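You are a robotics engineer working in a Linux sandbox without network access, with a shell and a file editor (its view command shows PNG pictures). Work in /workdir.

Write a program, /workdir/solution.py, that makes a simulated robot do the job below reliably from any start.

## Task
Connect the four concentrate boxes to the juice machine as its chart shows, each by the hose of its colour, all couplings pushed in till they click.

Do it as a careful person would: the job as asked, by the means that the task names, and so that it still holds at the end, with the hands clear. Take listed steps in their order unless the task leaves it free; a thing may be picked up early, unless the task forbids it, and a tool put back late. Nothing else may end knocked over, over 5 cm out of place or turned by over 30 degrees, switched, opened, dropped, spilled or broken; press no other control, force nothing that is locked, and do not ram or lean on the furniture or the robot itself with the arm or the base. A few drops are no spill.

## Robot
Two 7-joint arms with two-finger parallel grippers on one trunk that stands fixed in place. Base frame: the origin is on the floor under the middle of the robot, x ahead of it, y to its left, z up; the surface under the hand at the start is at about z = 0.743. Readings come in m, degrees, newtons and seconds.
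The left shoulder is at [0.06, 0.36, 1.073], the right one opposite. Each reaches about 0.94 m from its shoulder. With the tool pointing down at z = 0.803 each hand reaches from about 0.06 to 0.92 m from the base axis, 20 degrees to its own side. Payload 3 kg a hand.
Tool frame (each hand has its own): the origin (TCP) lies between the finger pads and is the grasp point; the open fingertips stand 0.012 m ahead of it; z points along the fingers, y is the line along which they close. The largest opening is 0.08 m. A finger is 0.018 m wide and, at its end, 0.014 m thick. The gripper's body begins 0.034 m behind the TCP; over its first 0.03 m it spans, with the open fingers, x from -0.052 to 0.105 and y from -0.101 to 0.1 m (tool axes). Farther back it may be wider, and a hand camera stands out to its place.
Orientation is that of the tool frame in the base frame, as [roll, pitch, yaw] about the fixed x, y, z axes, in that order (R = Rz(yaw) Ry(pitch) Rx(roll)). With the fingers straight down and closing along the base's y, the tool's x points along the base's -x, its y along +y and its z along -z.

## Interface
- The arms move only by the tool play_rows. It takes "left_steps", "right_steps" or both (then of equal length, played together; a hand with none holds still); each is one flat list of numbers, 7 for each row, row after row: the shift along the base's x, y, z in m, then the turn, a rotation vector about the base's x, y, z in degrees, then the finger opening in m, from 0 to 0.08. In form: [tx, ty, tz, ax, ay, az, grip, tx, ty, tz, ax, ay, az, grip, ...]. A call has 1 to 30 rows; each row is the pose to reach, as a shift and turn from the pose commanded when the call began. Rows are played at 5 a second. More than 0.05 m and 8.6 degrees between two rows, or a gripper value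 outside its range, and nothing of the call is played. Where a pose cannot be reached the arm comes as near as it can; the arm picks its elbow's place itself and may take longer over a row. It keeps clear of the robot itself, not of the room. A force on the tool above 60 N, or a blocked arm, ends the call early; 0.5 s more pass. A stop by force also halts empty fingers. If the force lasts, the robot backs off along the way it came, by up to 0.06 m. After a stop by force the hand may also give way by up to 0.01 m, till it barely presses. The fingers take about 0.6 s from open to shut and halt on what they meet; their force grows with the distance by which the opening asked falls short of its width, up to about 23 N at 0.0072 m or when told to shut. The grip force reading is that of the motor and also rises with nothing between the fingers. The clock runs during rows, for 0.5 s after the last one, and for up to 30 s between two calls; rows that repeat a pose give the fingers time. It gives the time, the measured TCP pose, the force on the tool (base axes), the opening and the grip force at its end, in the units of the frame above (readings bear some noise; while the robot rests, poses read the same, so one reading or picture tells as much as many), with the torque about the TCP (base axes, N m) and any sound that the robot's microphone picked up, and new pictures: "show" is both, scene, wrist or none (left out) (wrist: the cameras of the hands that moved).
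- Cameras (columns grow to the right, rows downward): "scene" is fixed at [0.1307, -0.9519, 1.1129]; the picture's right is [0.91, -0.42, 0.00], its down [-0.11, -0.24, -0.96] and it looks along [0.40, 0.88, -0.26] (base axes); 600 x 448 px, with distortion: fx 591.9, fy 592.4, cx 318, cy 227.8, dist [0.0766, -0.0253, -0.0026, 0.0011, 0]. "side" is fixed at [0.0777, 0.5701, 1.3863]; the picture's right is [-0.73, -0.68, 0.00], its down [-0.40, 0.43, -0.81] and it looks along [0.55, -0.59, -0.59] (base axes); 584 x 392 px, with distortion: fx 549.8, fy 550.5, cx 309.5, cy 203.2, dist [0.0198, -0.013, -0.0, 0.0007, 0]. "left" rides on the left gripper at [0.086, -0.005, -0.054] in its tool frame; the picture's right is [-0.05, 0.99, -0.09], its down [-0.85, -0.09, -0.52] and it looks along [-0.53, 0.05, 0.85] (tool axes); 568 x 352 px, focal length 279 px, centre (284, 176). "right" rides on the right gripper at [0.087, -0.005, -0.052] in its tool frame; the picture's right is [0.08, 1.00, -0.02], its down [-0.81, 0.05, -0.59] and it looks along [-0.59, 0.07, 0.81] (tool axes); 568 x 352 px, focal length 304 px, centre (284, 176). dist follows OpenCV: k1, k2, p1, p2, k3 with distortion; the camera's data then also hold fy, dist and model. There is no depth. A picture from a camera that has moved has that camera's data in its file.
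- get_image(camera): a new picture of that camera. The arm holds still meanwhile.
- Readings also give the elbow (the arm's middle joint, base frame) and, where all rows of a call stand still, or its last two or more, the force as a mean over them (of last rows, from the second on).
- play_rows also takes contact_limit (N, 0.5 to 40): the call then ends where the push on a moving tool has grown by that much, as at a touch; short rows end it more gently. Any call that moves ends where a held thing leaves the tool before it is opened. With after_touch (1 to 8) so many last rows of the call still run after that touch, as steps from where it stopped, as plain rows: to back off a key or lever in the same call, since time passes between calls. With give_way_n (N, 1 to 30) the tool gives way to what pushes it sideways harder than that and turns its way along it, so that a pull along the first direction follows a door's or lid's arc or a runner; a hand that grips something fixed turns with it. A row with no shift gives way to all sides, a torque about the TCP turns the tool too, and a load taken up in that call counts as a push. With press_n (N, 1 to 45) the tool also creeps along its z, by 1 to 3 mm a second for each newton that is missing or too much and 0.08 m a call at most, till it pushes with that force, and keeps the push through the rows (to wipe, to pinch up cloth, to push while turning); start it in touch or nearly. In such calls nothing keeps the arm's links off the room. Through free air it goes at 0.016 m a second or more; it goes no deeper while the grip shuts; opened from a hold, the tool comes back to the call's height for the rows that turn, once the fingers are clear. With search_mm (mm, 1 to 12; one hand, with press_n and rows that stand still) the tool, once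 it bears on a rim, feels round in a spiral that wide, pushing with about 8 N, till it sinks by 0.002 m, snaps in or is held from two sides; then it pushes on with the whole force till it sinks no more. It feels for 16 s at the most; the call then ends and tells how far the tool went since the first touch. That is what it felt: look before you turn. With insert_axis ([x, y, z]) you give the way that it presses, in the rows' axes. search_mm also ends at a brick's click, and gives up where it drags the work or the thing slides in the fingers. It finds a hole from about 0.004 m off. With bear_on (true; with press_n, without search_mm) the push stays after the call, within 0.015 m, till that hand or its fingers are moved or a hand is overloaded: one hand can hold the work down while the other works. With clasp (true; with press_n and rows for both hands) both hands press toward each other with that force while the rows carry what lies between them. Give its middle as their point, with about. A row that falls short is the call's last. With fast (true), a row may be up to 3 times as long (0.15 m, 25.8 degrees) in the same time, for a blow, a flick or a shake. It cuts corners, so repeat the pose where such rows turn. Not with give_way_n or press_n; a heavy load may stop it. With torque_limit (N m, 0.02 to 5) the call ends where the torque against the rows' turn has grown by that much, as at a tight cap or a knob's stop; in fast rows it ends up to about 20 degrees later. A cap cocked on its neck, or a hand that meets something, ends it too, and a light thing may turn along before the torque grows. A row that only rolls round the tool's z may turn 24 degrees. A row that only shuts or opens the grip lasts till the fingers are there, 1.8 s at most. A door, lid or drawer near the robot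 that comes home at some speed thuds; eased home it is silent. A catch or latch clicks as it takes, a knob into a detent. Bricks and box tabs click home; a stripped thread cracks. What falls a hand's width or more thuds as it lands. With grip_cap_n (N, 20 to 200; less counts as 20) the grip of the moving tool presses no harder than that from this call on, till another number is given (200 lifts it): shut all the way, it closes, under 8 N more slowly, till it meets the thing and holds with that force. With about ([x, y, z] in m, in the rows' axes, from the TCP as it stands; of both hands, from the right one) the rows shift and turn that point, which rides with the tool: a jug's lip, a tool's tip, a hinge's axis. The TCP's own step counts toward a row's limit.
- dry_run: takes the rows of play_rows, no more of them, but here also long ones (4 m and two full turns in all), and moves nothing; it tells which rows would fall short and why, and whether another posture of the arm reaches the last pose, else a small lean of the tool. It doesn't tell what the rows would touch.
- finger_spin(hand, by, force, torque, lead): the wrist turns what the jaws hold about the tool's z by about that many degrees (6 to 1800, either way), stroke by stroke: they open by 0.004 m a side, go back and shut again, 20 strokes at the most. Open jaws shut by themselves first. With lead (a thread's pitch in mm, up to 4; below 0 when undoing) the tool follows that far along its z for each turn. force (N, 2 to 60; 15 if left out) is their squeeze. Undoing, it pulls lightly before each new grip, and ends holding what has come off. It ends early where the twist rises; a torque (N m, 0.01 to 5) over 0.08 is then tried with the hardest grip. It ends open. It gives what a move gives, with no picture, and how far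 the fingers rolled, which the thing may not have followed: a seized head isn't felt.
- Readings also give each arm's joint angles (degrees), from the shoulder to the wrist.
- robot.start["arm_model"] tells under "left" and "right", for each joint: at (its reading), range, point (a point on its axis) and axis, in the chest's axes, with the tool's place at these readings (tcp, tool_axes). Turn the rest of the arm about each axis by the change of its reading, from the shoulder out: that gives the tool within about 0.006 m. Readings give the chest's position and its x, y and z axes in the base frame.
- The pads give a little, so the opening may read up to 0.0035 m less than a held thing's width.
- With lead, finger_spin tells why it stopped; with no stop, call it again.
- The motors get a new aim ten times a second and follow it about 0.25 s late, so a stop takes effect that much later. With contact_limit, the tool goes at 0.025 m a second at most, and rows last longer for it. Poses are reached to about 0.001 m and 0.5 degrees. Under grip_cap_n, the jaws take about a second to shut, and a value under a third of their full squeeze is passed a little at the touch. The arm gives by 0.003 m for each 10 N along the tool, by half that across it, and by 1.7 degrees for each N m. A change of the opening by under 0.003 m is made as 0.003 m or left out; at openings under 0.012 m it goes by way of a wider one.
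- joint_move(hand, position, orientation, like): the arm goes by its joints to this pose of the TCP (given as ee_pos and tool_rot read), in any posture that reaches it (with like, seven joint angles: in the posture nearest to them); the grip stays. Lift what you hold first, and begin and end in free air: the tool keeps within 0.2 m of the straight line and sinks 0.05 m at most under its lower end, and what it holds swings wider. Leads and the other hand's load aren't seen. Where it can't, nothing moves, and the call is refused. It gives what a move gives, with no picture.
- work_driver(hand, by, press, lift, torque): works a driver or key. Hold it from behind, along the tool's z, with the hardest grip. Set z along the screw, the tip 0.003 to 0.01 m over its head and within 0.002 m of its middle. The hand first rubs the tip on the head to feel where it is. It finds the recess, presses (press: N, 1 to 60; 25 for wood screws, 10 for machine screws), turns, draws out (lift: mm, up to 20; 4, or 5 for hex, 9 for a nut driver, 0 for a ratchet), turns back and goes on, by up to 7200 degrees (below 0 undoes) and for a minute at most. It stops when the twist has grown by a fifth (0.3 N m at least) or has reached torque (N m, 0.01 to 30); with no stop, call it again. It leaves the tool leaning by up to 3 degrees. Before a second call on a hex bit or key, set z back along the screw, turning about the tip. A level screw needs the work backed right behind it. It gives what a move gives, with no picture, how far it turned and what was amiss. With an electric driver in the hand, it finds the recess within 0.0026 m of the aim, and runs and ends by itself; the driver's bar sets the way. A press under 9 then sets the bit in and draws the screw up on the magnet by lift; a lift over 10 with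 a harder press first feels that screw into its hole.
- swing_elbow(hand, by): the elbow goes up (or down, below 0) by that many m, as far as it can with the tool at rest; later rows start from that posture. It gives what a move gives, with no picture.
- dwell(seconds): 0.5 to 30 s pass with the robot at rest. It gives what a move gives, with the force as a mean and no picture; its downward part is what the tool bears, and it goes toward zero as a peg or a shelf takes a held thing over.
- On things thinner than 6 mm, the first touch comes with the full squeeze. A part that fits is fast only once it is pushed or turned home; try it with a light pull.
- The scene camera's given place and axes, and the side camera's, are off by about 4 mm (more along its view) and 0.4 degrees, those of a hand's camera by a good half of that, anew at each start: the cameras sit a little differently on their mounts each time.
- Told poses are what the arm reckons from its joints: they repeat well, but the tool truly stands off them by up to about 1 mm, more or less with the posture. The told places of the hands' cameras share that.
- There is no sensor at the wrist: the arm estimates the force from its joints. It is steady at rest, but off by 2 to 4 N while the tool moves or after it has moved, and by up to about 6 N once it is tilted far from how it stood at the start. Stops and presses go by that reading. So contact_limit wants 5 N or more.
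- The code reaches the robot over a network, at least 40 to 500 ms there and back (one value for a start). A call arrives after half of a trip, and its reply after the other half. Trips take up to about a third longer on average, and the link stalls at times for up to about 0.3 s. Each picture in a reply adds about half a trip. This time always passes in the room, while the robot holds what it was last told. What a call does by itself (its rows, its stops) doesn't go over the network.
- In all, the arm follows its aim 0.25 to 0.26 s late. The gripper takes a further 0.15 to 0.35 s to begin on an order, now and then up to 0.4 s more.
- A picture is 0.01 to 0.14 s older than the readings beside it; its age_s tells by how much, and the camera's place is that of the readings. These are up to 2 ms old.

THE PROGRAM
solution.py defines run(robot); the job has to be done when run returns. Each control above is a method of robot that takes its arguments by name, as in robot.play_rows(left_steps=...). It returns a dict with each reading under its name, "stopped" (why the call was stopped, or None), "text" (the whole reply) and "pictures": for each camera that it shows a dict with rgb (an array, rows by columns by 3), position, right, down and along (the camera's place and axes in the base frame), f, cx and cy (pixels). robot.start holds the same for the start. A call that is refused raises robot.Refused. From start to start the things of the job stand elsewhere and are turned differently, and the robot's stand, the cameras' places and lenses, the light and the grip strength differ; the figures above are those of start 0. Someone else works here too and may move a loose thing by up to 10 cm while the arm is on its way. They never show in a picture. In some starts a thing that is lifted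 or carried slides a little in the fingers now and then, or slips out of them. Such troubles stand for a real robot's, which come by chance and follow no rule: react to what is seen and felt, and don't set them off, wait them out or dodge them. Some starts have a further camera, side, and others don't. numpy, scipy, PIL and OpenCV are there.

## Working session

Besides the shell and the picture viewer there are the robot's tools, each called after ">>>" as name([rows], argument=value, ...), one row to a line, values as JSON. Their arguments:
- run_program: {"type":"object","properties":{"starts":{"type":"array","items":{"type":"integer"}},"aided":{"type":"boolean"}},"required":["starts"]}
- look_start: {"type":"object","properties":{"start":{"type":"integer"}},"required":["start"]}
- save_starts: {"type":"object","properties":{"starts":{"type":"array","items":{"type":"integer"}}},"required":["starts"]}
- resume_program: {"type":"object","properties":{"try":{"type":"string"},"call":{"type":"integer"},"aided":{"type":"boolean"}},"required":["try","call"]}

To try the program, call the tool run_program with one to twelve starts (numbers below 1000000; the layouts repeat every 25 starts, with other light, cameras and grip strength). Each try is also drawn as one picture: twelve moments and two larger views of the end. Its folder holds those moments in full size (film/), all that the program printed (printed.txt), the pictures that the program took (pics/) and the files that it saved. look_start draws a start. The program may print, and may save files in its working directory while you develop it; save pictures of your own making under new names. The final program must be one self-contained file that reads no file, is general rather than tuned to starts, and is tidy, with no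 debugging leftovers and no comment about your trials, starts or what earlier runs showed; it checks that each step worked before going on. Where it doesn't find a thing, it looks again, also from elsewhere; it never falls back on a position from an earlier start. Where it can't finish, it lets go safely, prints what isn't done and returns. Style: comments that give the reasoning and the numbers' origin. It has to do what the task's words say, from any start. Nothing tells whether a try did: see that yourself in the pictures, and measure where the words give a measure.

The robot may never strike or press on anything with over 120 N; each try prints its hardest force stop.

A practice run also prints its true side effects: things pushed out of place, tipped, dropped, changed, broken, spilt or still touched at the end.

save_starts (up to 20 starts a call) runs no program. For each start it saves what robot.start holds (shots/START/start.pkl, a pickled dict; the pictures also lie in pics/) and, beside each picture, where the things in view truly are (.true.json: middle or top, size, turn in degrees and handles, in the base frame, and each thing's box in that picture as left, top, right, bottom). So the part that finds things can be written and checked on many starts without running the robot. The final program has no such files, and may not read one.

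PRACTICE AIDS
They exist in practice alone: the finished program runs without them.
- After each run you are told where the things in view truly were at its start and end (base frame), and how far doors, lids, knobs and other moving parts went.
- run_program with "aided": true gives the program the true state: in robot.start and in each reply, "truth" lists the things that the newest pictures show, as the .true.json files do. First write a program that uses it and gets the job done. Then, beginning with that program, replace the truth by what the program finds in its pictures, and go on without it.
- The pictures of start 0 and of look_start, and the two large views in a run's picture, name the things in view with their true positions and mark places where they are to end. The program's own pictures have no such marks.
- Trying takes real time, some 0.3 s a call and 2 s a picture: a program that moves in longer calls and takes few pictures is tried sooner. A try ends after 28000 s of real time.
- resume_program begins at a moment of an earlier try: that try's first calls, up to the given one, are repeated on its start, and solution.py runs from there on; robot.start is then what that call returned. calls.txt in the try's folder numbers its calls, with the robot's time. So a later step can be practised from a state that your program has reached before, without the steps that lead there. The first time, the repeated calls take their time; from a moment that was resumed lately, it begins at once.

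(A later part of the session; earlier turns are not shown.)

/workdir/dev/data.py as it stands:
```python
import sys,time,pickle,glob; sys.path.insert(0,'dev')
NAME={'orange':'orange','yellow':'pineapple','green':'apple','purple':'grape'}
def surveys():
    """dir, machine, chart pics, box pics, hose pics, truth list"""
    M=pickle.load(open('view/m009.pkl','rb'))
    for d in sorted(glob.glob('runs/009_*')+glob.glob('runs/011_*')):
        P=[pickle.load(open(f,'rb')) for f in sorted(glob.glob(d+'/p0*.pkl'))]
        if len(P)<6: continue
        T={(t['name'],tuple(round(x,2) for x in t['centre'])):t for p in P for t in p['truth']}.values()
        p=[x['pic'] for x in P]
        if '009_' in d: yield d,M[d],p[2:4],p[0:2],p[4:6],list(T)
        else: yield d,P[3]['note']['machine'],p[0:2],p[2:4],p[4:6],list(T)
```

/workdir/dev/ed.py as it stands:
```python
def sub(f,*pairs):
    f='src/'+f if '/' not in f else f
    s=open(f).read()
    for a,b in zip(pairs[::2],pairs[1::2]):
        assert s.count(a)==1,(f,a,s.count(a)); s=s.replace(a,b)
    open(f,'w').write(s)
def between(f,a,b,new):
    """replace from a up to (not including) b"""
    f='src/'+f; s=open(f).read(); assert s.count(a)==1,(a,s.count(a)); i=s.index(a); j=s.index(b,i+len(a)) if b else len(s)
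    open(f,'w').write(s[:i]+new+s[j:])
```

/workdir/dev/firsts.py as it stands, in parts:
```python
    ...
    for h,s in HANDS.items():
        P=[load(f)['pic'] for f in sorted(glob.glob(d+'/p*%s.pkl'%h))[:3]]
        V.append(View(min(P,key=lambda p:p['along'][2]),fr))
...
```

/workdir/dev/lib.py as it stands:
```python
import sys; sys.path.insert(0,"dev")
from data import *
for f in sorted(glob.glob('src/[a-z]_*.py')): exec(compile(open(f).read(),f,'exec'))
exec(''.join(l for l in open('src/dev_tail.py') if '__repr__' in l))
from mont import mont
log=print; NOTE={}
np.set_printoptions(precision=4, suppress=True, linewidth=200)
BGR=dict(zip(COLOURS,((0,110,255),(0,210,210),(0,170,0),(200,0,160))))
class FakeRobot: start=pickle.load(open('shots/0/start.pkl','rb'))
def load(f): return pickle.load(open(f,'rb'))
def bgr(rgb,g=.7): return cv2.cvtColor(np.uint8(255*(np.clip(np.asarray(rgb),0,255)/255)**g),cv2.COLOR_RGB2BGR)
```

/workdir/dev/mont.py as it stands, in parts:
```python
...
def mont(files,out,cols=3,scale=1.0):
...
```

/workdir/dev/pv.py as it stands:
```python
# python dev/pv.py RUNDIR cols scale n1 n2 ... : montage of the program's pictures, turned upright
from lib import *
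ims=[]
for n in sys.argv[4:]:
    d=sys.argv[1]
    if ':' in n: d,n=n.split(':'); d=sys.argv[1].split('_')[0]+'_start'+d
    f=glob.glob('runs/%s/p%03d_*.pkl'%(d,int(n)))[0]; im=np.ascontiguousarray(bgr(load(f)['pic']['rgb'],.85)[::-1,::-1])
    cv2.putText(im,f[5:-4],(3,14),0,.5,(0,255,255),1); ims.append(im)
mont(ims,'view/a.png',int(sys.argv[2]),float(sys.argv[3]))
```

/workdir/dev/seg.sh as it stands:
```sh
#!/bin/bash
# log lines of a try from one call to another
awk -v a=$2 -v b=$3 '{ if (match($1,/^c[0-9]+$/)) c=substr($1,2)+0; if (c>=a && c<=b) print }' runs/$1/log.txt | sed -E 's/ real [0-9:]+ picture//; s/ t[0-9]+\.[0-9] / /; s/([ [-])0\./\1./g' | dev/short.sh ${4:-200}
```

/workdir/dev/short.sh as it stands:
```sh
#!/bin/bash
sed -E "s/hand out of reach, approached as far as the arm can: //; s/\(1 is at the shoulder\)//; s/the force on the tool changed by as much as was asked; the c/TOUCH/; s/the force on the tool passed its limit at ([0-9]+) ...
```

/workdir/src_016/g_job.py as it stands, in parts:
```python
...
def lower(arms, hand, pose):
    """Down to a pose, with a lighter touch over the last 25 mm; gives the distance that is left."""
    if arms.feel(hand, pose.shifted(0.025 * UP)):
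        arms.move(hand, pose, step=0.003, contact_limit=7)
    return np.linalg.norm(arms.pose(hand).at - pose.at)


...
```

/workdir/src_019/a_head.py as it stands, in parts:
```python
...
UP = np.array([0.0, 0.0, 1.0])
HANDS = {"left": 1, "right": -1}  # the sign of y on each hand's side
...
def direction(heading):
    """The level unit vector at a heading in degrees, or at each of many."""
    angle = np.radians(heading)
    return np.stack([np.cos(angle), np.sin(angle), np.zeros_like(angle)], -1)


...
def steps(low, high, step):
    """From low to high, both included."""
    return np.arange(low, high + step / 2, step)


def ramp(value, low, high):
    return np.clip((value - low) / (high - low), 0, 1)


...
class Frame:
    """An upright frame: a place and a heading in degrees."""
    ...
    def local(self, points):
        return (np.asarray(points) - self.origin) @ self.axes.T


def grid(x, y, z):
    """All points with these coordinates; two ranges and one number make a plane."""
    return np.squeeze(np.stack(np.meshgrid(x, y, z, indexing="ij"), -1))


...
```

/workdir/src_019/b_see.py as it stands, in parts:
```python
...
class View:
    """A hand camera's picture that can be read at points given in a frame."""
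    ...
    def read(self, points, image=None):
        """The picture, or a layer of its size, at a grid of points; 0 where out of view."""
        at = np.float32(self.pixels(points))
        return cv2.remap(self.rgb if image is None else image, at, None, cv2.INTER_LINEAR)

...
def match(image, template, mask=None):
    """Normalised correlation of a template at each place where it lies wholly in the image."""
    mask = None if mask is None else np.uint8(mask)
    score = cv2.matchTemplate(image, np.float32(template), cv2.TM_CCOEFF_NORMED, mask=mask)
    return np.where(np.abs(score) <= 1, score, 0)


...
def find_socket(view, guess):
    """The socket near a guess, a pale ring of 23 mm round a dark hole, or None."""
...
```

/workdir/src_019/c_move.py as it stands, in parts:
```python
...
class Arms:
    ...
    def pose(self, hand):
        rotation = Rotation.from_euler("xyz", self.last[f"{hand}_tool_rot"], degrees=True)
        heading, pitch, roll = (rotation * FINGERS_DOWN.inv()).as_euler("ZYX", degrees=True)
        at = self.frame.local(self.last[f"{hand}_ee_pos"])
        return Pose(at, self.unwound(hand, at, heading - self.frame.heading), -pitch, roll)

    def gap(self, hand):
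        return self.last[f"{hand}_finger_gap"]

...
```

View /workdir/view/b.png

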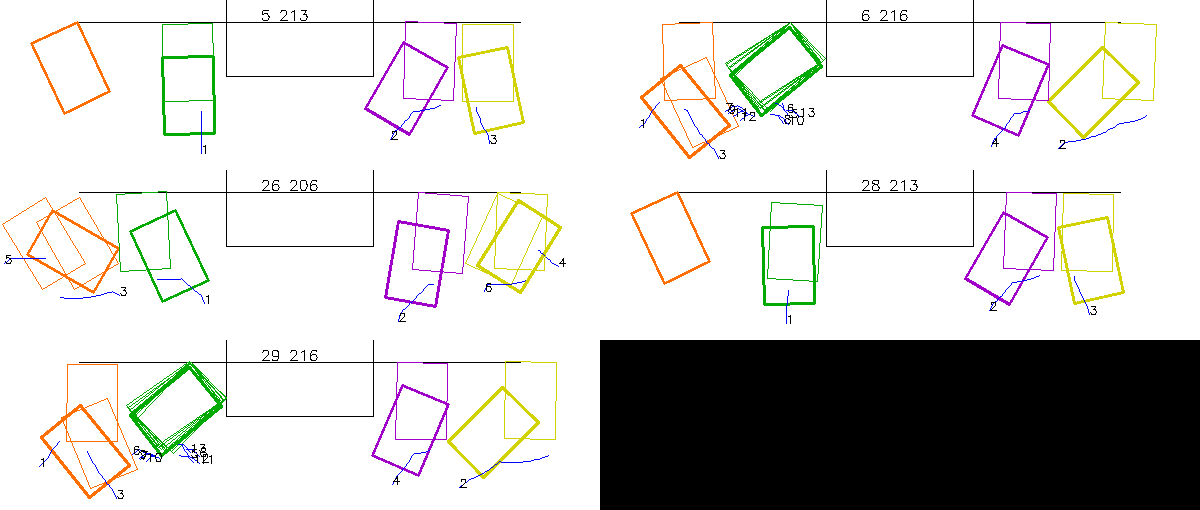

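```bash
cd /workdir && dev/seg.sh 019_start315 219 252 150 | grep -vE 'filled|couplings|hold|^ c[0-9]+ l'; python dev/pv.py 019_start315 4 .6 $(grep -oE 'c(21[89]|23[45]|25[12]|26[78]) real.*right' runs/019_start315/log.txt | grep -oE 'p[0-9]+' | tr -d p)
```

```text
 c219 p047_right
NEXT purple/box right (-.096 -.374 .0202 h-59 t5) -> (-.191 -.394 .0202 h-88 t5)
 c220 r [-.191 -.2314 .2502] 3 -0 0 F [-.8,-.2,.8] g .0796 J 4 0 52 2 
 c221 p048_right
socket .92 [((0.0),(-.002))]
 c222 r [-.0991 -.3696 .2498] -60 0 -0 F [.6,.3,-.7] g .0796 J -5 2 58 51 
 c223 p049_right
closer purple/box ['0.88 -.095 -.371 -60']
GRIP right (-.095 -.371 .0202 h-59 t5) -> (-.220 -.371 .0202 h-98 t5)
 c224 r [-.0969 -.3668 .2501] -60 -0 0 F [-.1,-.5,.4] g .0342 J -5 2 59 51 
 c225 r [-.095 -.3712 .0455] -60 5 0 F [1.6,-1.3,3.1] g .0342 J -7 1 32 53 {cl11} 
 c226 r [-.0952 -.3711 .0205] -60 5 0 F [1.4,-.9,5.7] g .0342 J -7 1 30 53 {cl7} 
 c227 r [-.0949 -.3711 .0202] -60 5 -0 F [-.3,-1.3,4.2] g .0194 J -7 1 31 53 
 c228 r [-.1068 -.3699 .0526] -64 0 1 F [5.4,-1.4,.4] g .0202 J -4 5 35 52 {cl11} TOUCH 
 c229 r [-.1069 -.3698 .0526] -64 0 1 F [5.5,-1.0,.6] g .0202 J -4 5 35 52 {cl11} 
 c230 r [-.1036 -.3719 .0327] -64 1 1 F [4.1,-1.2,2.8] g .0202 J -4 5 33 52 {cl7} TOUCH 
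 c231 r [-.1028 -.3724 .033 ] -64 1 1 F [.0,-.5,1.3] g .0338 J -4 5 33 52 
 c232 r [-.1216 -.3697 .248 ] -63 -0 -0 F [1.6,1.4,.7] g .0338 J -7 2 57 54 
 c233 r [-.2813 -.2655 .4364] 0 -7 -0 F [1.1,.2,-.3] g .0799 J 0 0 85 2 
 c234 p050_left
 c235 p051_right
NEXT purple/box right (-.102 -.376 .0202 h-59 t5) -> (-.182 -.396 .0202 h-83 t5)
 c236 r [-.1911 -.2315 .251 ] 3 0 -0 F [-.3,-.1,3.1] g .0799 J 0 0 51 3 
 c237 p052_right
socket .93 [((0.0005),(-.0015))]
 c238 r [-.1049 -.3711 .2501] -60 -0 -0 F [.0,.5,.2] g .0799 J -9 3 58 50 
 c239 p053_right
closer purple/box ['0.86 -.102 -.373 -63']
GRIP right (-.102 -.373 .0202 h-63 t5) -> (-.212 -.373 .0202 h-96 t5)
 c240 r [-.1039 -.368 .2497] -63 0 0 F [1.7,-1.0,.8] g .0338 J -9 4 57 53 
 c241 r [-.1015 -.3741 .0461] -63 5 -0 F [-1.1,1.2,1.5] g .0338 J -10 4 33 54 {cl11} 
 c242 r [-.102 -.3726 .0189] -63 5 -0 F [-.7,-.3,2.4] g .0338 J -9 4 30 54 {cl7} 
 c243 r [-.102 -.3726 .019 ] -63 5 -0 F [-.4,-.2,2.6] g .0173 J -9 4 30 54 
 c244 r [-.1706 -.3679 .0521] -85 -0 0 F [4.8,.6,1.3] g .0173 J -11 12 29 68 {cl11} TOUCH 
 c245 r [-.1709 -.3678 .0514] -85 -0 0 F [5.2,.0,1.3] g .0173 J -11 12 29 68 {cl11} 
 c246 r [-.1693 -.3681 .0279] -85 -0 0 F [4.9,-.4,2.5] g .0173 J -10 13 27 67 {cl7} 
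 c247 r [-.1687 -.3683 .0282] -85 -0 0 F [-.1,.6,1.6] g .0342 J -10 13 27 67 
 c248 r [-.1687 -.3547 .2327] -84 -0 -2 F [17.6,27.7,-30.9] g .0371 J -15 4 53 74 MISS .022 
 c249 r [-.2831 -.2786 .4529] -1 -7 1 F [1.0,1.6,.9] g .0799 J -11 0 87 3 MISS .021 
 untwist right [-11.4 -.9]
 c250 r [-.2809 -.2653 .437 ] 0 -7 -0 F [1.2,.6,2.5] g .0799 J 2 0 85 1 
 c251 p054_left
 c252 p055_right
NOTE unseen {yellow/box}
NEXT purple/box right (-.252 -.364 .0132 h59 t5) -> (-.152 -.364 .0132 h89 t5)
```

View /workdir/view/a.png

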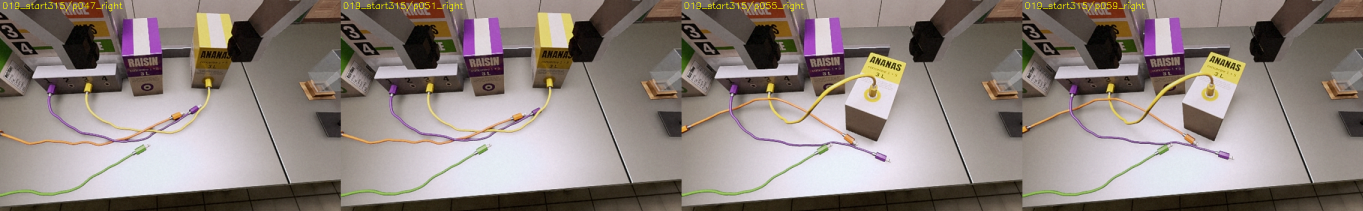

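```bash
cd /workdir && cat > dev/t11.py <<'E'
# logged coupling detections against the truth
from lib import *
import re
T,Fa,miss=[],[],[]
for d in sorted(glob.glob('runs/%s*'%sys.argv[1])):
    pics=[]; P=None
    for l in open(d+'/log.txt'):
        m=re.search(r'picture (p\d+_\w+)',l)
        if m: pics.append(m[1]); P=None
        if l.startswith('couplings'):
            P=P or [load(f'{d}/{p}.pkl') for p in pics[-2:]]; fr=Frame(*P[0]['note']['machine']); c=l.split()[1]
            tr={tuple(np.round(fr.local(t['centre']),2)) for p in P for t in p['truth'] or [] if t['name']==c+' coupling'}
            D=[list(map(float,x.split())) for x in re.findall(r"'(.*?)'",l)]
            for s,x,y,h in D:
                if any(np.hypot(x-t[0],y-t[1])<.025 for t in tr): T.append(s)
                elif x<-.04: Fa.append((s,d[-3:],pics[-1][1:4],c,x,y))
            miss+=[(d[-3:],pics[-1][1:4],c,*map(float,t)) for t in tr if -.02<t[2]<.035 and not any(np.hypot(x-t[0],y-t[1])<.025 for s,x,y,h in D)]
print('true',np.histogram(T,steps(.55,1,.05))[0]); print('false',np.histogram([f[0] for f in Fa],steps(.55,1,.05))[0]); print(len(miss),miss[:14]); print([f for f in Fa if .62<f[0]<.72][:12])
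E
python dev/t11.py 019
```

```text
true [ 15  12   4  13  83 199 284 306  10]
false [114   5   3   0   0   0   0   0   0]
0 []
[(0.63, '200', '054', 'green', -0.154, 0.136), (0.63, '204', '018', 'orange', -0.15, -0.184), (0.66, '301', '022', 'yellow', -0.292, -0.22), (0.67, '301', '027', 'yellow', -0.292, -0.218), (0.66, '301', '031', 'yellow', -0.292, -0.22)]
```

```bash
cd /workdir && grep -n -A32 '^def push_in' runs/021_start200/solution.py | tail -42 | cut -c1-230; grep -h '^X ' runs/021_start*/log.txt | cut -c1-110 | head -40; dev/seg.sh 019_start219 103 114 175
```

```text
1117:def push_in(arms, hand, hole):
1118-    """Feel for a hole with the held coupling and push it in. True once it has clicked."""
1119-    clicks, inward = arms.clicks, direction(hole.heading)
1120-
1121-    def press(force, **options):
1122-        if arms.clicks == clicks:
1123-            arms.move(hand, hold=11, press_n=force, insert_axis=list(inward @ arms.frame.axes), **options)
1124-            log('  depth', hole.local(arms.pose(hand).at) - hole.local(plug_pose(hole, 0).at), arms.clicks > clicks)  #dev
1125-        return arms.clicks > clicks
1126-
1127-    def regrip(pose):
1128-        arms.move(hand, arms.pose(hand).shifted(0.00025 * arms.force(hand)))
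1129-        arms.grip(hand, 0.026)
1130-        arms.move(hand, pose, step=0.004)
1131-        arms.grip(hand, 0)
1132-
1133-    # The search finds a hole from 4 mm off.
1134-    for y, z in ((0, 0), (0, 0.004), (0.005, 0), (-0.005, 0), (0, -0.004)):
1135-        if not (holds_hexagon(arms, hand) and arms.feel(hand, plug_pose(hole, -0.015, y, z))):
1136-            return False
1137-        NOTE['near'] = (hole.origin, hole.heading); arms.picture(hand); NOTE.pop('near')  #dev
1138-        arms.move(hand, plug_pose(hole, 0.025, y, z), step=0.003, contact_limit=7)
1139-        # The first search may only slide a box home against the rail.
1140-        if press(18, search_mm=6) or press(18, search_mm=6):
1141-            return True
1142-        sunk = arms.pose(hand)
1143-        if (sunk.at - plug_pose(hole, 0.005).at) @ inward > 0:
1144-            # Any load from the side binds the nipple, so the hand gives way to it.
1145-            if press(30, give_way_n=2) or press(42, give_way_n=2):
1146-                return True
1147-            # The coupling may have slid back between the fingers: push it from behind its hexagon.
1148-            arms.picture(hand); log('NOTE regrip')  #dev
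1149-            regrip(sunk.shifted(-0.016 * inward))
X B 0 0 -2.3 ((6.0), True) 14.1 OK [-0.   0.6] 1 29
X A 0 0 -1.4 -1.4 no [0.4 0.8] -0 29
X B 0 0 -1.6 ((6.4), True) 14.4 OK [0.5 0.5] -0 30
X B 0 0 -1.4 ((6.4), True) 14.3 OK [-0.7  1.1] -0 29
X C 0 0 -1.2 -1.2 no [0.4 0.2] 0 29
X B 0 0 -1.3 ((4.9), True) 14.6 OK [-0.2  1. ] -0 30
X A 2 0 -1.1 -1.0 no [2.  0.5] 0 29
X B 0 0 -1.1 ((6.1), True) 14.7 OK [0. 1.] -0 30
X B 2 0 -0.9 ((8.2), True) 14.9 OK [0.  1.5] -1 29
X C 2 0 -0.9 -1.0 no [ 2.4 -0.8] 1 29
X B 0 0 -0.9 ((5.8), True) 15.3 OK [0.5 0.8] -0 31
X A 0 -2 -0.6 -0.6 no [ 0.1 -2.1] 0 29
X B 0 0 -0.6 ((6.9), True) 15.5 OK [-0.3  1.9] -0 28
X B 0 -2 -0.5 ((9.6), True) 15.5 OK [0.1 1.9] -1 29
X C 0 -2 -0.5 -0.4 no [ 0.2 -2.7] 0 30
X B 0 0 -0.1 ((7.0), True) 15.9 OK [0.2 2.2] 0 28
X A -2 0 -0.1 0.1 no [-2.3  0.4] 0 29
X B 0 0 -0.0 ((8.6), True) 16.1 OK [-0.5  2. ] -1 29
X B -2 0 0.0 ((8.4), True) 16.2 OK [-0.2  2.1] 0 29
X C -2 0 0.2 0.3 no [-2.3 -0.7] 0 30
X B 0 0 0.3 ((7.6), True) 16.4 OK [0.5 2.1] 0 30
X A 0 2 0.8 0.7 no [0.5 2. ] -0 29
X B 0 0 0.5 ((7.5), True) 16.4 OK [-0.2  2.5] -0 29
X B 0 2 0.7 ((8.1), True) 16.6 OK [-0.2  2.7] 0 28
X C 0 2 1.1 1.1 no [0.4 1.9] -0 30
X B 0 0 0.9 ((12.9), True) 17.0 OK [-0.1  2.8] -0 29
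X A 3.5 0 1.1 1.2 no [ 4.6 -0.4] -0 29
X B 0 0 1.0 ((10.0), True) 17.2 OK [0.4 2.6] 0 30
X B 3.5 0 1.5 ((12.2), True) 17.4 OK [-0.1  2.7] -0 30
X C 3.5 0 1.4 1.6 no [4.1 0.6] 0 29
X B 0 0 1.8 ((9.1), True) 17.8 OK [0.4 3.1] 0 29
X A -3.5 0 1.6 1.7 no [-3.2 -1.2] 0 30
X B 0 0 1.9 ((11.9), True) 17.9 OK [0.1 3. ] -1 29
X B -3.5 0 2.1 ((9.9), True) 18.3 OK [0.2 3.3] 0 29
X C -3.5 0 2.1 2.2 no [-2.6  0.7] -0 30
X B 0 0 2.2 ((13.1), True) 18.1 OK [-0.3  3.3] -2 29
X A 0 3.5 2.7 3.0 no [0.6 3.9] 0 29
X B 0 0 2.6 ((11.2), True) 18.7 OK [0.  3.5] -0 29
X B 0 3.5 3.1 ((11.5), True) 18.7 OK [0.2 3.7] -0 29
X C 0 3.5 3.2 3.4 3.5 5.5 no [-0.4 10.3] 1 29
 c103 l [-.1099 .385 .1007] 9 0 -0 F [-1.4,-.5,.8] g .0175 J -10 8 36 1 {cl11} 
 c104 l [-.0669 .385 .0667] 1 30 0 F [.3,.3,.4] g .0175 J 3 14 -9 -13 {cl11} 
 c105 l [-.0622 .3853 .0562] 1 30 -0 F [-.5,.6,.7] g .0175 J 3 13 -9 -13 {cl11} 
 c106 p025_left
 c107 l [-.0554 .3862 .056 ] 1 30 -0 F [-2.5,-.7,.9] g .0175 J 3 13 -8 -13 {cl7} TOUCH 
 c108 l [-.0503 .3837 .0512] 1 30 -0 F [-7.0,.3,.0] g .0175 J 2 13 -8 -13 {pr18,se6} ['went: [.0048,-.0029,-.0044]']
 depth [-.0034 -.0019 -.0053] False
 c109 l [-.0204 .3833 .0421] 0 37 -0 F [-2.0,.7,2.3] g .0177 J 6 10 -16 -13 {pr18,se6} SANK; the comm ['went: [.0298,-.0029,-.0092]']
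 depth [ .0265 -.0029 -.0144] False
 c110 l [-.0197 .3828 .0403] 0 38 -1 F [-29.8,.3,2.4] g .018 J 7 9 -18 -13 {pr30,gw2} 
 depth [ .0273 -.0033 -.0162] False
 c111 l [-.0196 .3828 .0404] 0 38 -1 F [-40.3,1.9,1.4] g .018 J 7 9 -18 -13 {pr42,gw2} 
 depth [ .0274 -.0034 -.0161] False
 c112 p026_left
NOTE regrip
 c113 l [-.0196 .383 .0419] 0 39 -1 F [-13.7,2.5,-2.0] g .018 J 8 9 -19 -13 MISS .010 
 c114 l [-.0198 .3829 .0419] 0 39 -1 F [-.2,.6,.4] g .026 J 8 9 -19 -13 
```

```bash
cd /workdir && grep -n -B8 -A8 'np.sin(t)' runs/021_start200/solution.py | cut -c1-250; grep -h '^X ' runs/021_start*/log.txt | grep ' B ' | grep -v 'True) [0-9.]* OK' | cut -c1-130 | head; python dev/pv.py 019_start219 3 .75 23 25 26; grep -A1 'p023' runs/019_start219/log.txt
```

```text
1288-            if take(b, g): break
1289-            a.grip(g.hand, .04); b.withdraw(g.hand)
1290-    h = g.hand; hole = Frame(np.array([0, PORT_Y[1 if h == 'left' else 2], HOLE_HEIGHT])); inward = direction(0)
1291-    carry(a, h, hole)
1292-    ax = list(inward @ a.frame.axes)
1293-    def D(): return np.round(1000 * (a.pose(h).at - plug_pose(hole, 0).at), 1)
1294-    def wig(force, amp=3):
1295-        at = a.pose(h).at
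1296:        rows = [Pose(at, hole.heading + amp * np.sin(t), PLUG_TILT + amp * np.cos(t)) for t in np.linspace(0, 2 * np.pi, 13)] + [Pose(at, hole.heading, PLUG_TILT)]
1297-        a.move(h, *rows, press_n=force, give_way_n=2, insert_axis=ax, about=list((0.04 * inward - 0.0065 * UP) @ a.frame.axes))
1298-    def trial(tag, y, z):
1299-        a.move(h, plug_pose(hole, -0.012, y / 1000, z / 1000), step=0.006); a.move(h, plug_pose(hole, -0.011, y / 1000, z / 1000)); c = a.clicks; o = []
1300-        a.move(h, plug_pose(hole, 0.025, y / 1000, z / 1000), step=0.003, contact_limit=7); o.append(D()[0])
1301-        if tag == 'B': a.move(h, hold=11, press_n=18, search_mm=6, insert_axis=ax); o.append((D()[0], bool(a.last['stopped'])))
1302-        if tag == 'A': wig(15); o.append(D()[0])
1303-        if tag == 'C': wig(15, 0); o.append(D()[0])
1304-        if a.clicks == c and D()[0] - x0[0] > -9: wig(32, 0 if tag == 'C' else 3); o.append(D()[0])
X B 0 0 4.0 ((4.4), False) 5.7 21.4 no [-1.5 25.6] -0 31
X B 0 4 22.2 ((22.8), False) 38.4 38.1 no [ 3.8 16. ] 1 30
X B 0 0 24.8 ((38.2), False) 38.4 37.8 no [-15.6  -0.6] 1 32
X B 0 4 24.8 ((38.4), True) 38.4 37.9 no [1.4 6.5] 1 32
X B 0 -3.5 24.5 ((38.2), False) 38.3 37.7 no [-8.8  6.7] 1 32
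X B 0 0 25.3 ((38.1), True) 38.2 37.5 no [-5.4 -1.4] 3 32
X B 0 4 24.6 ((38.3), True) 38.5 37.5 no [-8.7  3.8] 1 32
X B 0 0 24.9 ((38.2), False) 38.2 37.6 no [-11.8   3.9] 0 32
X B 0 4 24.9 ((38.1), False) 38.2 37.6 no [-10.5  10.3] 1 33
X B 0 0 24.8 ((38.4), True) 38.4 37.9 no [-8.6 -2.3] 1 31
  c95 real 10:37:37 picture p023_left
socket 0.90 [(np.float64(0.0), np.float64(-0.003))]
```

View /workdir/view/a.png

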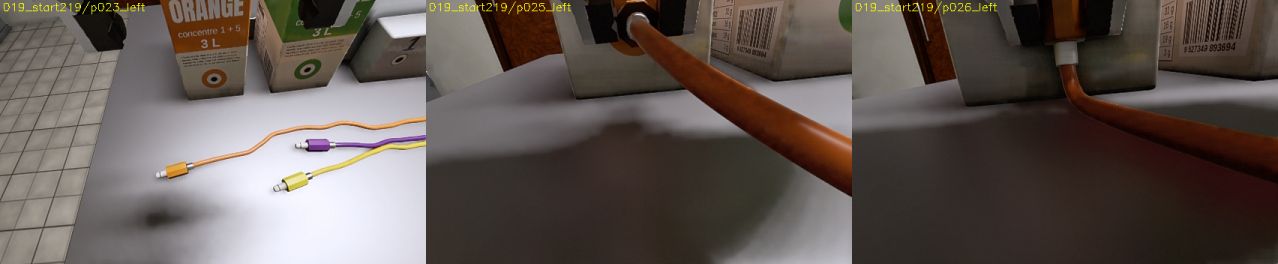

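```bash
cd /workdir && cat > dev/t12.py <<'E'
# one line per touch of a hole
import sys,glob,re,collections
C=collections.Counter(); al=len(sys.argv)>2
for d in sorted(glob.glob('runs/%s*'%sys.argv[1])):
    L=open(d+'/log.txt').read().split('\n'); cur=[]; rows=[]
    for i,l in enumerate(L):
        if l.startswith('NEXT'): end=l.split()[1]
        if l.startswith('  depth'):
            p=L[i-1]; v=[round(float(x)*1000) for x in re.search(r'\[(.*?)\]',l)[1].split()]
            k=('S' if 'sank' in p else 'f') if 'search' in p else 'p'
            cur.append((k.upper()+'!' if 'True' in l else k,v,p.split()[0]))
        if cur and (l.startswith('plug') or "'contact_limit': 7" in l):
            key=''.join(c[0] for c in cur); C[key]+=1
            if al or 'f' in key.lower() or '!' not in key: print(d[-3:],end,cur[0][2],' '.join('%s%s'%(k,str(v).replace(' ','')) for k,v,_ in cur))
            cur=[]
print(C)
E
python dev/t12.py 019; grep -h "search_mm" runs/019*/log.txt | grep -v sank | sed -E 's/.*search_mm.: 6\}//; s/\[-?[0-9].*//' | sort | uniq -c; dev/seg.sh 019_start216 345 351 175
```

```text
200 purple/box c88 S[18,-3,2] f[19,-4,2] p[22,-7,1] P![23,-7,1]
204 yellow/box c81 S[12,3,1] f[15,-1,2] P![18,-3,2]
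204 purple/box c230 S[10,-1,2] f[11,-2,1] P![16,0,0]
204 green/box c335 f[14,-1,2] f[15,5,2] p[16,3,2] p[19,3,2] P![9,3,3]
213 orange/machine c158 f[11,1,2] f[11,0,-2] p[12,0,-2] P![18,0,-1]
213 purple/machine c246 S[16,0,2] f[16,0,1] P![21,2,2]
213 green/box c341 S[20,5,3] f[22,8,3] p[23,9,2] P![27,10,1]
213 green/machine c375 S[17,0,1] f[16,0,0] p[18,0,1] p[18,0,1] P![8,0,4]
216 purple/box c163 S[14,3,1] f[13,-4,1] P![19,-2,1]
216 orange/box c214 S[9,-1,2] f[9,-4,1] P![15,-4,1]
216 green/box c310 S[11,-2,0] f[10,-6,-2] p[13,1,-2] P![23,11,0]
216 yellow/box c349 f[4,0,-6] f[4,-1,0]
216 yellow/box c355 f[4,-2,9] f[4,-4,16]
216 yellow/box c361 f[4,3,6] f[4,1,12]
216 yellow/box c367 f[4,-3,6] f[4,-4,12]
216 yellow/box c373 f[4,-1,2] f[4,-3,7]
216 yellow/box c401 S[12,2,0] f[13,0,-1] P![17,0,0]
219 orange/box c108 f[-3,-2,-5] S[26,-3,-14] p[27,-3,-16] p[27,-3,-16]
224 purple/machine c77 S[13,2,0] f[14,2,2] P![19,2,1]
224 purple/box c116 S[23,4,2] f[23,6,1] p[25,6,2] P![29,6,0]
224 yellow/box c256 S[14,-3,0] f[16,-8,3] p[16,-8,2] p[17,-8,2]
224 yellow/box c273 f[13,0,6] f[14,-5,6] p[15,-6,6] P![24,-6,5]
224 green/box c296 f[13,6,-4] f[15,12,-4] p[20,20,-4] p[21,22,-3]
224 orange/box c419 S[15,2,2] f[15,-2,-1] p[18,-1,-1] P![24,-1,1]
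301 orange/box c97 S[20,-1,1] f[23,-1,-1] P![29,3,-1]
301 yellow/machine c137 f[17,-2,2] S![21,0,0]
301 green/box c214 f[16,-2,2] f[18,-3,0] P![26,3,0]
301 green/machine c234 S[14,1,0] f[16,0,2] P![23,0,1]
301 yellow/box c320 f[17,1,1] S![21,2,0]
305 yellow/box c137 S[10,2,0] f[12,10,2] P![19,13,0]
305 yellow/machine c170 S[15,2,1] f[15,1,2] P![20,2,0]
305 purple/machine c191 f[14,2,1] f[15,4,-1] P![20,4,-1]
305 purple/box c213 S[15,2,-1] f[16,-1,1] P![21,2,0]
305 green/box c235 S[17,1,1] f[16,-6,1] P![22,-2,0]
310 purple/box c156 f[3,-6,4] f[5,-9,7]
310 purple/box c162 f[0,-3,10] f[0,-4,17]
310 purple/box c168 f[0,2,6] f[0,1,13]
310 purple/box c174 S[6,-11,6] S[6,-10,7] p[9,-18,6] p[10,-22,6]
310 purple/machine c216 f[2,-4,6] f[2,4,4]
310 purple/machine c222 S[1,-3,4] f[2,-3,6]
310 purple/machine c228 S[3,-1,4] S[3,0,4]
310 purple/machine c234 S[4,-1,3] f[7,-3,2] p[9,-3,2] p[9,-3,2] P![3,-3,10]
310 yellow/machine c477 S[8,-1,2] f[10,-1,1] p[11,-1,1] p[11,-1,1] P![5,-2,3]
315 yellow/machine c192 f[12,0,-1] f[14,3,0] P![17,3,-1]
Counter({'S!': 16, 'SfP!': 13, 'SSppP!': 12, 'SSP!': 9, 'ff': 9, 'SSpP!': 6, 'SfpP!': 5, 'SS!': 3, 'SfppP!': 3, 'ffP!': 3, 'ffpP!': 2, 'fS!': 2, 'ffppP!': 1, 'fSpp': 1, 'Sfpp': 1, 'ffpp': 1, 'SSpp': 1, 'Sf': 1, 'SS': 1})
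     21   ['the left tool went since the first touch: 
     37   ['the right tool went since the first touch: 
 c345 r [-.0733 -.4026 .0663] 4 30 0 F [1.6,.1,-2.1] g .0173 J 15 49 -4 -62 {cl11} 
 c346 r [-.0684 -.403 .0561] 4 30 0 F [1.2,.9,-1.9] g .0173 J 16 48 -4 -63 {cl11} 
 c347 p085_right
 c348 r [-.0519 -.4017 .0556] 4 30 0 F [.7,.0,-1.8] g .0173 J 11 47 -1 -60 {cl7} TOUCH 
 c349 r [-.0488 -.4011 .0508] 4 30 -0 F [-6.5,-1.4,-2.5] g .0173 J 11 45 -2 -58 {pr18,se6} ['went: [.003,.0004,-.0055]']
 depth [ .0041 .0001 -.0057] False
 c350 r [-.0487 -.4025 .0569] 4 30 -0 F [-6.8,2.6,-1.5] g .0173 J 10 44 -1 -57 {pr18,se6} ['went: [-.0001,-.0014,.0061]']
 depth [ .0041 -.0013 .0004] False
 c351 r [-.0761 -.4056 .0582] 4 30 -0 F [1.0,-2.4,-1.5] g .0173 J 17 45 -5 -61 
```

```bash
cd /workdir && cat dev/t8.py; python - <<'E'
import pickle
for f in ('019_start216/p085_right','019_start219/p025_left'):
    p=pickle.load(open('/workdir/runs/%s.pkl'%f,'rb')); print([{k:v for k,v in t.items() if k not in('box','corners')} for t in p['truth'] if 'hose' not in t['name']])
E
```

```text
# true coupling against tool at each 'near' picture and before each regrip
from lib import *
import re
for d in sorted(glob.glob('runs/%s*'%sys.argv[1])):
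    L=open(d+'/log.txt').read().split('\n'); last=sorted(glob.glob(d+'/p*.pkl'))[-2:]
    fin=[t for f in last for t in load(f)['truth']]
    for i,l in enumerate(L):
        if l.startswith('NEXT'): end=l.split()[1]
        if 'picture' in l:
            P=load(f'{d}/{l.split()[-1]}.pkl'); rg=L[i+1].startswith('NOTE regrip')
            if not(rg or 'near' in P['note']): continue
            m=Frame(*P['note']['machine']); h=l.split('_')[-1]; tcp=m.local(P['state'][h+'_ee_pos'])
            name=end.split('/')[0]+' coupling'
            def near(T): 
                c=[t for t in T if t['name']==name and np.linalg.norm(m.local(t['centre'])-tcp)<.08]
                return c[0] if c else None
            a,b=near(P['truth']),near(fin)
            res=''
            for x in L[i+1:]:
                if 'picture' in x: break
                if x.startswith('  depth'): res+=' %.0f%s'%(1000*float(x[9:].split()[0]),'+' if 'True' in x else '')
            print(d[-3:],l.split()[0],end[0]+end.split('/')[1][0],'RG' if rg else '  ','c-tcp',a and np.int32(np.round((m.local(a['centre'])-tcp)*1000)),a and a['tilt'],('short',np.int32(np.round((m.local(a['centre'])-m.local(b['centre']))*1000))) if rg and a and b else '',res)
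[{'name': 'orange coupling', 'centre': [0.817, 0.283, 0.797], 'size': [0.018, 0.018, 0.056], 'yaw': -50.0, 'tilt': 90, 'foot_top_z': [0.787, 0.806]}, {'name': 'orange coupling', 'centre': [0.786, -0.095, 0.797], 'size': [0.018, 0.018, 0.056], 'yaw': -95.0, 'tilt': 90, 'foot_top_z': [0.784, 0.81]}, {'name': 'green coupling', 'centre': [0.795, 0.127, 0.797], 'size': [0.018, 0.018, 0.056], 'yaw': -108.0, 'tilt': 90, 'foot_top_z': [0.784, 0.81]}, {'name': 'green coupling', 'centre': [0.776, -0.21, 0.797], 'size': [0.018, 0.018, 0.056], 'yaw': -144.0, 'tilt': 90, 'foot_top_z': [0.788, 0.806]}, {'name': 'purple coupling', 'centre': [0.789, -0.037, 0.797], 'size': [0.018, 0.018, 0.056], 'yaw': -94.0, 'tilt': 91, 'foot_top_z': [0.784, 0.81]}, {'name': 'purple coupling', 'centre': [0.764, -0.38, 0.797], 'size': [0.018, 0.018, 0.056], 'yaw': -95.0, 'tilt': 90, 'foot_top_z': [0.784, 0.81]}, {'name': 'yellow coupling', 'centre': [0.57, -0.057, 0.756], 'size': [0.018, 0.018, 0.056], 'yaw': 167.0, 'tilt': 90, 'foot_top_z': [0.747, 0.765]}, {'name': 'yellow coupling', 'centre': [0.717, -0.524, 0.797], 'size': [0.018, 0.018, 0.056], 'yaw': -147.0, 'tilt': 90, 'foot_top_z': [0.788, 0.806]}, {'name': 'pineapple concentrate box', 'centre': [0.841, -0.52, 0.842], 'size': [0.105, 0.16, 0.19], 'yaw': -90.0, 'tilt': 0, 'foot_top_z': [0.747, 0.937]}, {'name': 'grape concentrate box', 'centre': [0.855, -0.388, 0.842], 'size': [0.105, 0.16, 0.19], 'yaw': -95.0, 'tilt': 0, 'foot_top_z': [0.747, 0.937]}, {'name': 'hopper holder', 'centre': [0.694, -0.959, 0.758], 'size': [0.094, 0.075, 0.022], 'yaw': -95.0, 'tilt': 0, 'foot_top_z': [0.747, 0.768]}]
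[{'name': 'orange coupling', 'centre': [0.733, 0.327, 0.798], 'size': [0.018, 0.018, 0.056], 'yaw': -11.0, 'tilt': 95, 'foot_top_z': [0.786, 0.809]}, {'name': 'orange coupling', 'centre': [0.672, -0.145, 0.756], 'size': [0.018, 0.018, 0.056], 'yaw': -167.0, 'tilt': 90, 'foot_top_z': [0.747, 0.765]}, {'name': 'green coupling', 'centre': [0.452, 0.271, 0.756], 'size': [0.018, 0.018, 0.056], 'yaw': 106.0, 'tilt': 90, 'foot_top_z': [0.747, 0.765]}, {'name': 'green coupling', 'centre': [0.469, -0.301, 0.756], 'size': [0.018, 0.018, 0.056], 'yaw': 137.0, 'tilt': 90, 'foot_top_z': [0.747, 0.765]}, {'name': 'purple coupling', 'centre': [0.641, 0.193, 0.756], 'size': [0.018, 0.018, 0.056], 'yaw': 171.0, 'tilt': 90, 'foot_top_z': [0.747, 0.765]}, {'name': 'purple coupling', 'centre': [0.575, -0.374, 0.756], 'size': [0.018, 0.018, 0.056], 'yaw': 175.0, 'tilt': 90, 'foot_top_z': [0.747, 0.765]}, {'name': 'yellow coupling', 'centre': [0.591, 0.244, 0.756], 'size': [0.018, 0.018, 0.056], 'yaw': -170.0, 'tilt': 90, 'foot_top_z': [0.747, 0.765]}, {'name': 'yellow coupling', 'centre': [0.499, -0.305, 0.756], 'size': [0.018, 0.018, 0.056], 'yaw': 166.0, 'tilt': 90, 'foot_top_z': [0.747, 0.765]}, {'name': 'orange concentrate box', 'centre': [0.847, 0.322, 0.842], 'size': [0.105, 0.16, 0.19], 'yaw': -94.0, 'tilt': 0, 'foot_top_z': [0.747, 0.937]}, {'name': 'apple concentrate box', 'centre': [0.836, 0.172, 0.842], 'size': [0.105, 0.16, 0.19], 'yaw': -92.0, 'tilt': 0, 'foot_top_z': [0.747, 0.937]}]
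```

```bash
cd /workdir && cat > dev/t13.py <<'E'
# aim at each 'near' picture: believed hole - true hole (y), true coupling - true hole (y, z), coupling tilt
from lib import *
import re
N=dict(orange='orange',yellow='pineapple',green='apple',purple='grape')
for d in sorted(glob.glob('runs/%s*'%sys.argv[1])):
    out={'left':[],'right':[]}; fin=[t for f in sorted(glob.glob(d+'/p*.pkl'))[-2:] for t in load(f)['truth']]; seen=True
    for l in open(d+'/log.txt'):
        if l.startswith('NEXT') and '/' in l: c,g=l.split()[1].split('/'); seen=False
        if 'picture' in l and not seen:
            P=load(f'{d}/{l.split()[-1]}.pkl')
            if 'near' not in P['note']: continue
            seen=True; m=Frame(*P['note']['machine']); H=Frame(*P['note']['near']); h=l.split('_')[-1].strip(); L=lambda p:H.local(m.local(p))
            cp=[t for t in P['truth'] if t['name']==c+' coupling' and np.linalg.norm(L(t['centre']))<.06]
            if g=='box':
                b=[t for t in P['truth'] if t['name']==N[c]+' concentrate box']
                if not b: continue
                T=L(np.array(b[0]['centre'])-.08*direction(b[0]['yaw']+90)-.045*UP)
            else:
                b=[t for t in fin if t['name']==c+' coupling' and np.linalg.norm(L(t['centre']))<.03]
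                if not b: continue
                T=L(b[0]['centre'])
            if cp: out[h].append('%s %.1f (%.0f %.0f t%d)'%(g[0],-1000*T[1],*1000*(L(cp[0]['centre'])-T)[1:],cp[0]['tilt']-90))
    for h in out:
        if out[h]: print(d[-3:],h[0],' | '.join(sorted(out[h])))
E
python dev/t13.py 019
```

```text
200 l b -2.9 (-3 0 t0) | m -0.6 (-1 0 t0) | m -1.0 (-1 0 t0)
200 r b 0.1 (-0 -1 t0) | b 0.1 (-1 -1 t0) | b 0.7 (-0 1 t0) | m -0.2 (-1 1 t-6) | m -0.8 (-1 -1 t0)
204 l b -0.8 (-1 0 t0) | b -0.8 (0 0 t0) | m -1.5 (-1 0 t0) | m -2.1 (-2 1 t0)
204 r b -0.3 (-1 0 t2) | b -3.6 (-4 -1 t2) | m -1.8 (-3 -1 t-1) | m -2.5 (-4 0 t0)
208 l b -4.7 (-4 0 t0) | m -2.2 (-3 1 t0) | m -2.3 (-3 0 t0)
208 r b -0.7 (-1 0 t-1) | b -0.8 (-1 -1 t0) | m -2.1 (-2 0 t0) | m -2.2 (-2 -1 t0)
213 r b 0.2 (-0 -1 t0) | b 0.2 (0 0 t0) | b 1.1 (1 0 t0) | m -0.0 (0 -1 t0) | m -0.0 (0 0 t0) | m 0.0 (-1 1 t0) | m 0.0 (0 0 t-2)
216 l b -0.8 (1 0 t0) | b -2.4 (-0 -1 t0)
216 r b -4.3 (-4 0 t0) | b -4.7 (-5 0 t0) | b -4.8 (-4 -1 t0) | m -2.4 (-1 1 t2) | m -2.7 (-1 0 t-1) | m -2.7 (-2 2 t-6) | m -3.2 (-2 0 t0)
219 l b -2.7 (-3 1 t5) | m -2.7 (-3 0 t0) | m -2.9 (-3 0 t0)
219 r b -4.5 (-5 0 t0) | m -3.0 (-3 1 t2)
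224 l b -1.7 (-1 1 t0) | m -2.4 (-2 1 t0) | m -2.4 (-3 0 t0) | m -2.5 (-3 0 t0)
224 r b -4.1 (-3 0 t0) | b -4.4 (-3 0 t0) | b -4.6 (-4 -1 t0) | b -4.8 (-3 1 t0) | m -2.6 (-1 1 t0)
301 l b -0.4 (2 0 t0) | b 0.3 (2 0 t0) | m -0.1 (0 0 t2) | m -0.3 (0 1 t0)
301 r b 1.9 (0 -1 t0) | m 0.4 (-2 -1 t0)
305 l b -2.5 (-2 0 t2) | m -2.1 (-2 0 t0)
305 r b -1.5 (-1 -1 t0) | b -1.7 (-1 -1 t0) | b -2.2 (-2 1 t0) | m -1.1 (-1 -1 t0) | m -1.1 (-1 1 t0) | m -1.1 (-2 -1 t0)
310 l b 2.4 (3 0 t0) | b 2.4 (4 0 t-3) | b 2.5 (3 0 t0) | m 1.5 (1 0 t0) | m 1.6 (3 -2 t-1)
310 r b -3.6 (-5 1 t-3) | b -4.4 (-5 0 t0) | m 1.7 (2 1 t0) | m 1.8 (2 0 t1)
315 r b -2.8 (-2 -4 t0) | m -0.9 (-2 1 t0) | m -1.0 (-1 0 t0)
```

```bash
cd /workdir && cat > dev/t14.py <<'E'
from lib import *
N=dict(orange='orange',yellow='pineapple',green='apple',purple='grape')
def strip(P,h):
    s=P['state']; R=Rotation.from_euler('xyz',s[h+'_tool_rot'],degrees=True)
    pts=grid(0,steps(-.07,.07,.00025),steps(-.012,.02,.00025))@R.as_matrix().T+s[h+'_ee_pos']
    v=View(P['pic'],Frame(np.zeros(3))); v.centre=v.centre-.5
    return v.read(pts).max(2)
def off(S):
    d=np.float32(np.log(np.clip(np.max(S,0)[:,48:72],25,70))); sc=match(d,d[::-1][56:-56]); return (sc.argmax()-56)*.125,sc.max()
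ims=[];X=[]
for d in sorted(glob.glob('runs/019*')):
    for h in HANDS:
        Ps=[load(f) for f in sorted(glob.glob(d+'/p*%s.pkl'%h))]; S=[strip(P,h) for P in Ps[:12] if P['state'][h+'_finger_gap']>.078]; E=[]
        for P in Ps:
            if 'hole' in P['note']:
                m=Frame(*P['note']['machine']); o,hd,c=P['note']['hole']; v=View(P['pic'],m,P['note']['casts'][h]); v.centre=v.centre-.5
                import lib; lib.log=lambda *a:0
                H=find_socket(v,Frame(o,hd)); b=[t for t in P['truth'] if t['name']==N[c]+' concentrate box']
                if H and b: E.append(-1000*H.local(m.local(np.array(b[0]['centre'])-.08*direction(b[0]['yaw']+90)))[1])
        if E: X.append((np.mean(E),off(S)[0])); print(d[-3:],h[0],'err %.1f'%np.mean(E),'| one %.1f %.2f | two %.1f %.2f | all %.1f %.2f'%(*off(S[:1]),*off(S[:2]),*off(S)))
        ims.append(bgr(np.repeat(np.max(S[:2],0).T[...,None],3,2)))
X=np.array(X); print(X.mean(0),X.std(0),(X[:,0]-X[:,1]).std(),np.polyfit(X[:,1],X[:,0],1))
mont(ims[:12],'view/a.png',3,.6)
E
python dev/t14.py
```

```text
200 l err -2.6 | one -2.1 0.76 | two -2.6 0.75 | all -2.8 0.77
200 r err 0.8 | one 1.0 0.80 | two 0.6 0.93 | all 0.6 0.95
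204 l err 0.1 | one 0.8 0.81 | two 0.4 0.86 | all 0.6 0.86
204 r err -3.2 | one -2.8 0.44 | two -2.8 0.93 | all -2.8 0.93
208 l err -3.6 | one -2.1 0.72 | two -2.1 0.78 | all -2.5 0.77
208 r err -0.6 | one -0.1 0.32 | two 0.0 0.88 | all -0.1 0.94
213 l err -0.9 | one 1.6 0.66 | two 1.4 0.77 | all 1.0 0.75
213 r err 1.0 | one -0.1 0.37 | two -0.1 0.83 | all 0.0 0.90
216 l err -1.1 | one 4.0 0.70 | two 3.8 0.66 | all -0.5 0.69
216 r err -4.5 | one -2.2 0.58 | two -2.2 0.92 | all -2.1 0.86
219 l err 0.9 | one -0.2 0.70 | two -0.5 0.78 | all -0.6 0.81
219 r err -3.5 | one -2.9 0.43 | two -3.0 0.91 | all -3.0 0.93
224 l err -1.1 | one 0.8 0.64 | two 0.8 0.74 | all 0.1 0.74
224 r err -3.9 | one -2.4 0.47 | two -2.4 0.97 | all -2.5 0.85
301 l err 1.8 | one 1.0 0.74 | two 1.0 0.74 | all 1.2 0.69
301 r err 2.2 | one 0.2 0.55 | two 0.2 0.96 | all 0.2 0.97
305 l err -2.0 | one -0.8 0.78 | two -0.8 0.80 | all 2.9 0.59
305 r err -1.3 | one -1.1 0.67 | two -1.1 0.96 | all -1.1 0.96
310 l err 3.2 | one 4.2 0.80 | two 4.2 0.86 | all 4.4 0.85
310 r err -4.7 | one -3.6 0.47 | two -3.6 0.93 | all -3.6 0.96
315 r err -2.9 | one -2.2 0.66 | two -2.2 0.83 | all -2.4 0.87
[-1.2301 -0.6131] [2.2499 2.0092] 1.400612896352389 [ 0.884  -0.6881]
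```

View /workdir/view/a.png

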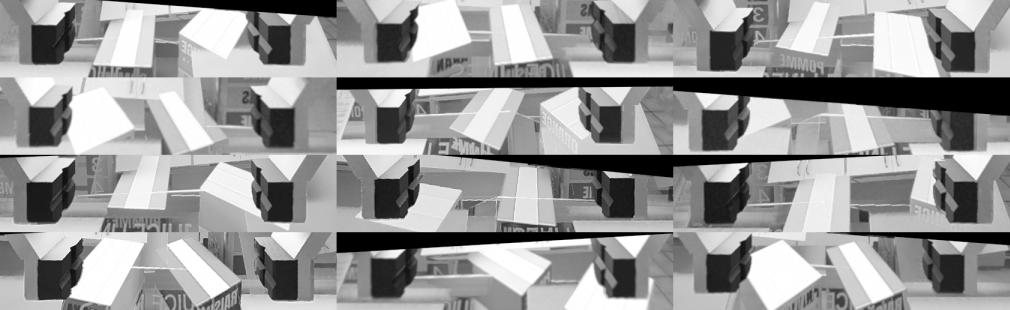

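```bash
cd /workdir && python - <<'E'
import sys; sys.path.insert(0,'dev')
from ed import *
sub('dev/t14.py','grid(0,steps(-.07,.07,.00025),steps(-.012,.02,.00025))','grid(.009,steps(-.07,.07,.00025),steps(-.012,.02,.00025))',
"d=np.float32(np.log(np.clip(np.max(S,0)[:,48:72],25,70))); sc=match(d,d[::-1][56:-56]); return (sc.argmax()-56)*.125,sc.max()",
"d=np.float32(np.log(np.max(S,0)[:,48:80].mean(1,keepdims=True)+5)); y=steps(-.063,.063,.00025)[:,None]; t=np.abs(np.abs(y)-.0455); sc=match(d,ramp(t,.004,.006),t<.009); return (sc.argmax()-28)*.25,sc.max()",
"        ims.append(","        A.append(np.roll(np.log(np.max(S,0)+5),-round(off(S)[0]*4),0))\n        ims.append(","ims=[];X=[]","ims=[];X=[];A=[]",
"mont(ims[:12],'view/a.png',3,.6)","print(np.round(np.exp(np.mean(A,0)[:,48:80].mean(1))[48:140:4]),np.round(np.exp(np.mean(A,0)[::-1,48:80].mean(1))[48:140:4]))")
E
python dev/t14.py
```

```text
200 l err -2.6 | one -2.0 0.64 | two -1.5 0.62 | all -2.0 0.62
200 r err 0.8 | one 2.2 0.55 | two 1.8 0.55 | all -0.8 0.60
204 l err 0.1 | one 0.2 0.83 | two 0.5 0.79 | all 0.8 0.74
204 r err -3.2 | one -3.0 0.86 | two -3.0 0.87 | all -2.8 0.82
208 l err -3.6 | one -2.2 0.86 | two -2.5 0.85 | all -2.2 0.80
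208 r err -0.6 | one 0.0 0.63 | two -0.8 0.63 | all -0.2 0.59
213 l err -0.9 | one 2.0 0.73 | two 1.0 0.78 | all 0.5 0.80
213 r err 1.0 | one -1.2 0.60 | two -1.2 0.61 | all -1.2 0.61
216 l err -1.1 | one 1.0 0.83 | two 1.0 0.80 | all 0.8 0.83
216 r err -4.5 | one -4.0 0.54 | two -4.0 0.56 | all -4.5 0.46
219 l err 0.9 | one -0.5 0.55 | two -0.2 0.84 | all -0.8 0.85
219 r err -3.5 | one -3.2 0.82 | two -3.0 0.82 | all -3.2 0.82
224 l err -1.1 | one 0.2 0.81 | two 0.5 0.83 | all 0.2 0.78
224 r err -3.9 | one -2.8 0.61 | two -2.2 0.60 | all -1.8 0.48
301 l err 1.8 | one 1.0 0.80 | two 1.0 0.80 | all 1.2 0.64
301 r err 2.2 | one 0.0 0.79 | two 0.2 0.79 | all 0.0 0.84
305 l err -2.0 | one -0.8 0.85 | two -0.5 0.88 | all -0.5 0.76
305 r err -1.3 | one -1.5 0.80 | two -1.2 0.79 | all -1.2 0.77
310 l err 3.2 | one 3.5 0.87 | two 3.5 0.87 | all 3.8 0.79
310 r err -4.7 | one -4.2 0.59 | two -4.2 0.67 | all -5.2 0.50
315 r err -2.9 | one -1.8 0.83 | two -2.2 0.87 | all -2.2 0.84
[-1.2301 -1.0238] [2.2499 1.9849] 1.2380105258175134 [ 0.9479 -0.2596]
[180. 176. 173. 158. 142. 139. 133. 108.  68.  42.  35.  33.  29.  28.  28.  28.  29.  34.  39.  44.  52.  57.  74.] [165. 164. 161. 154. 147. 134. 129. 125.  90.  50.  35.  32.  29.  28.  28.  29.  32.  43.  57.  66.  68.  71.  76.]
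```

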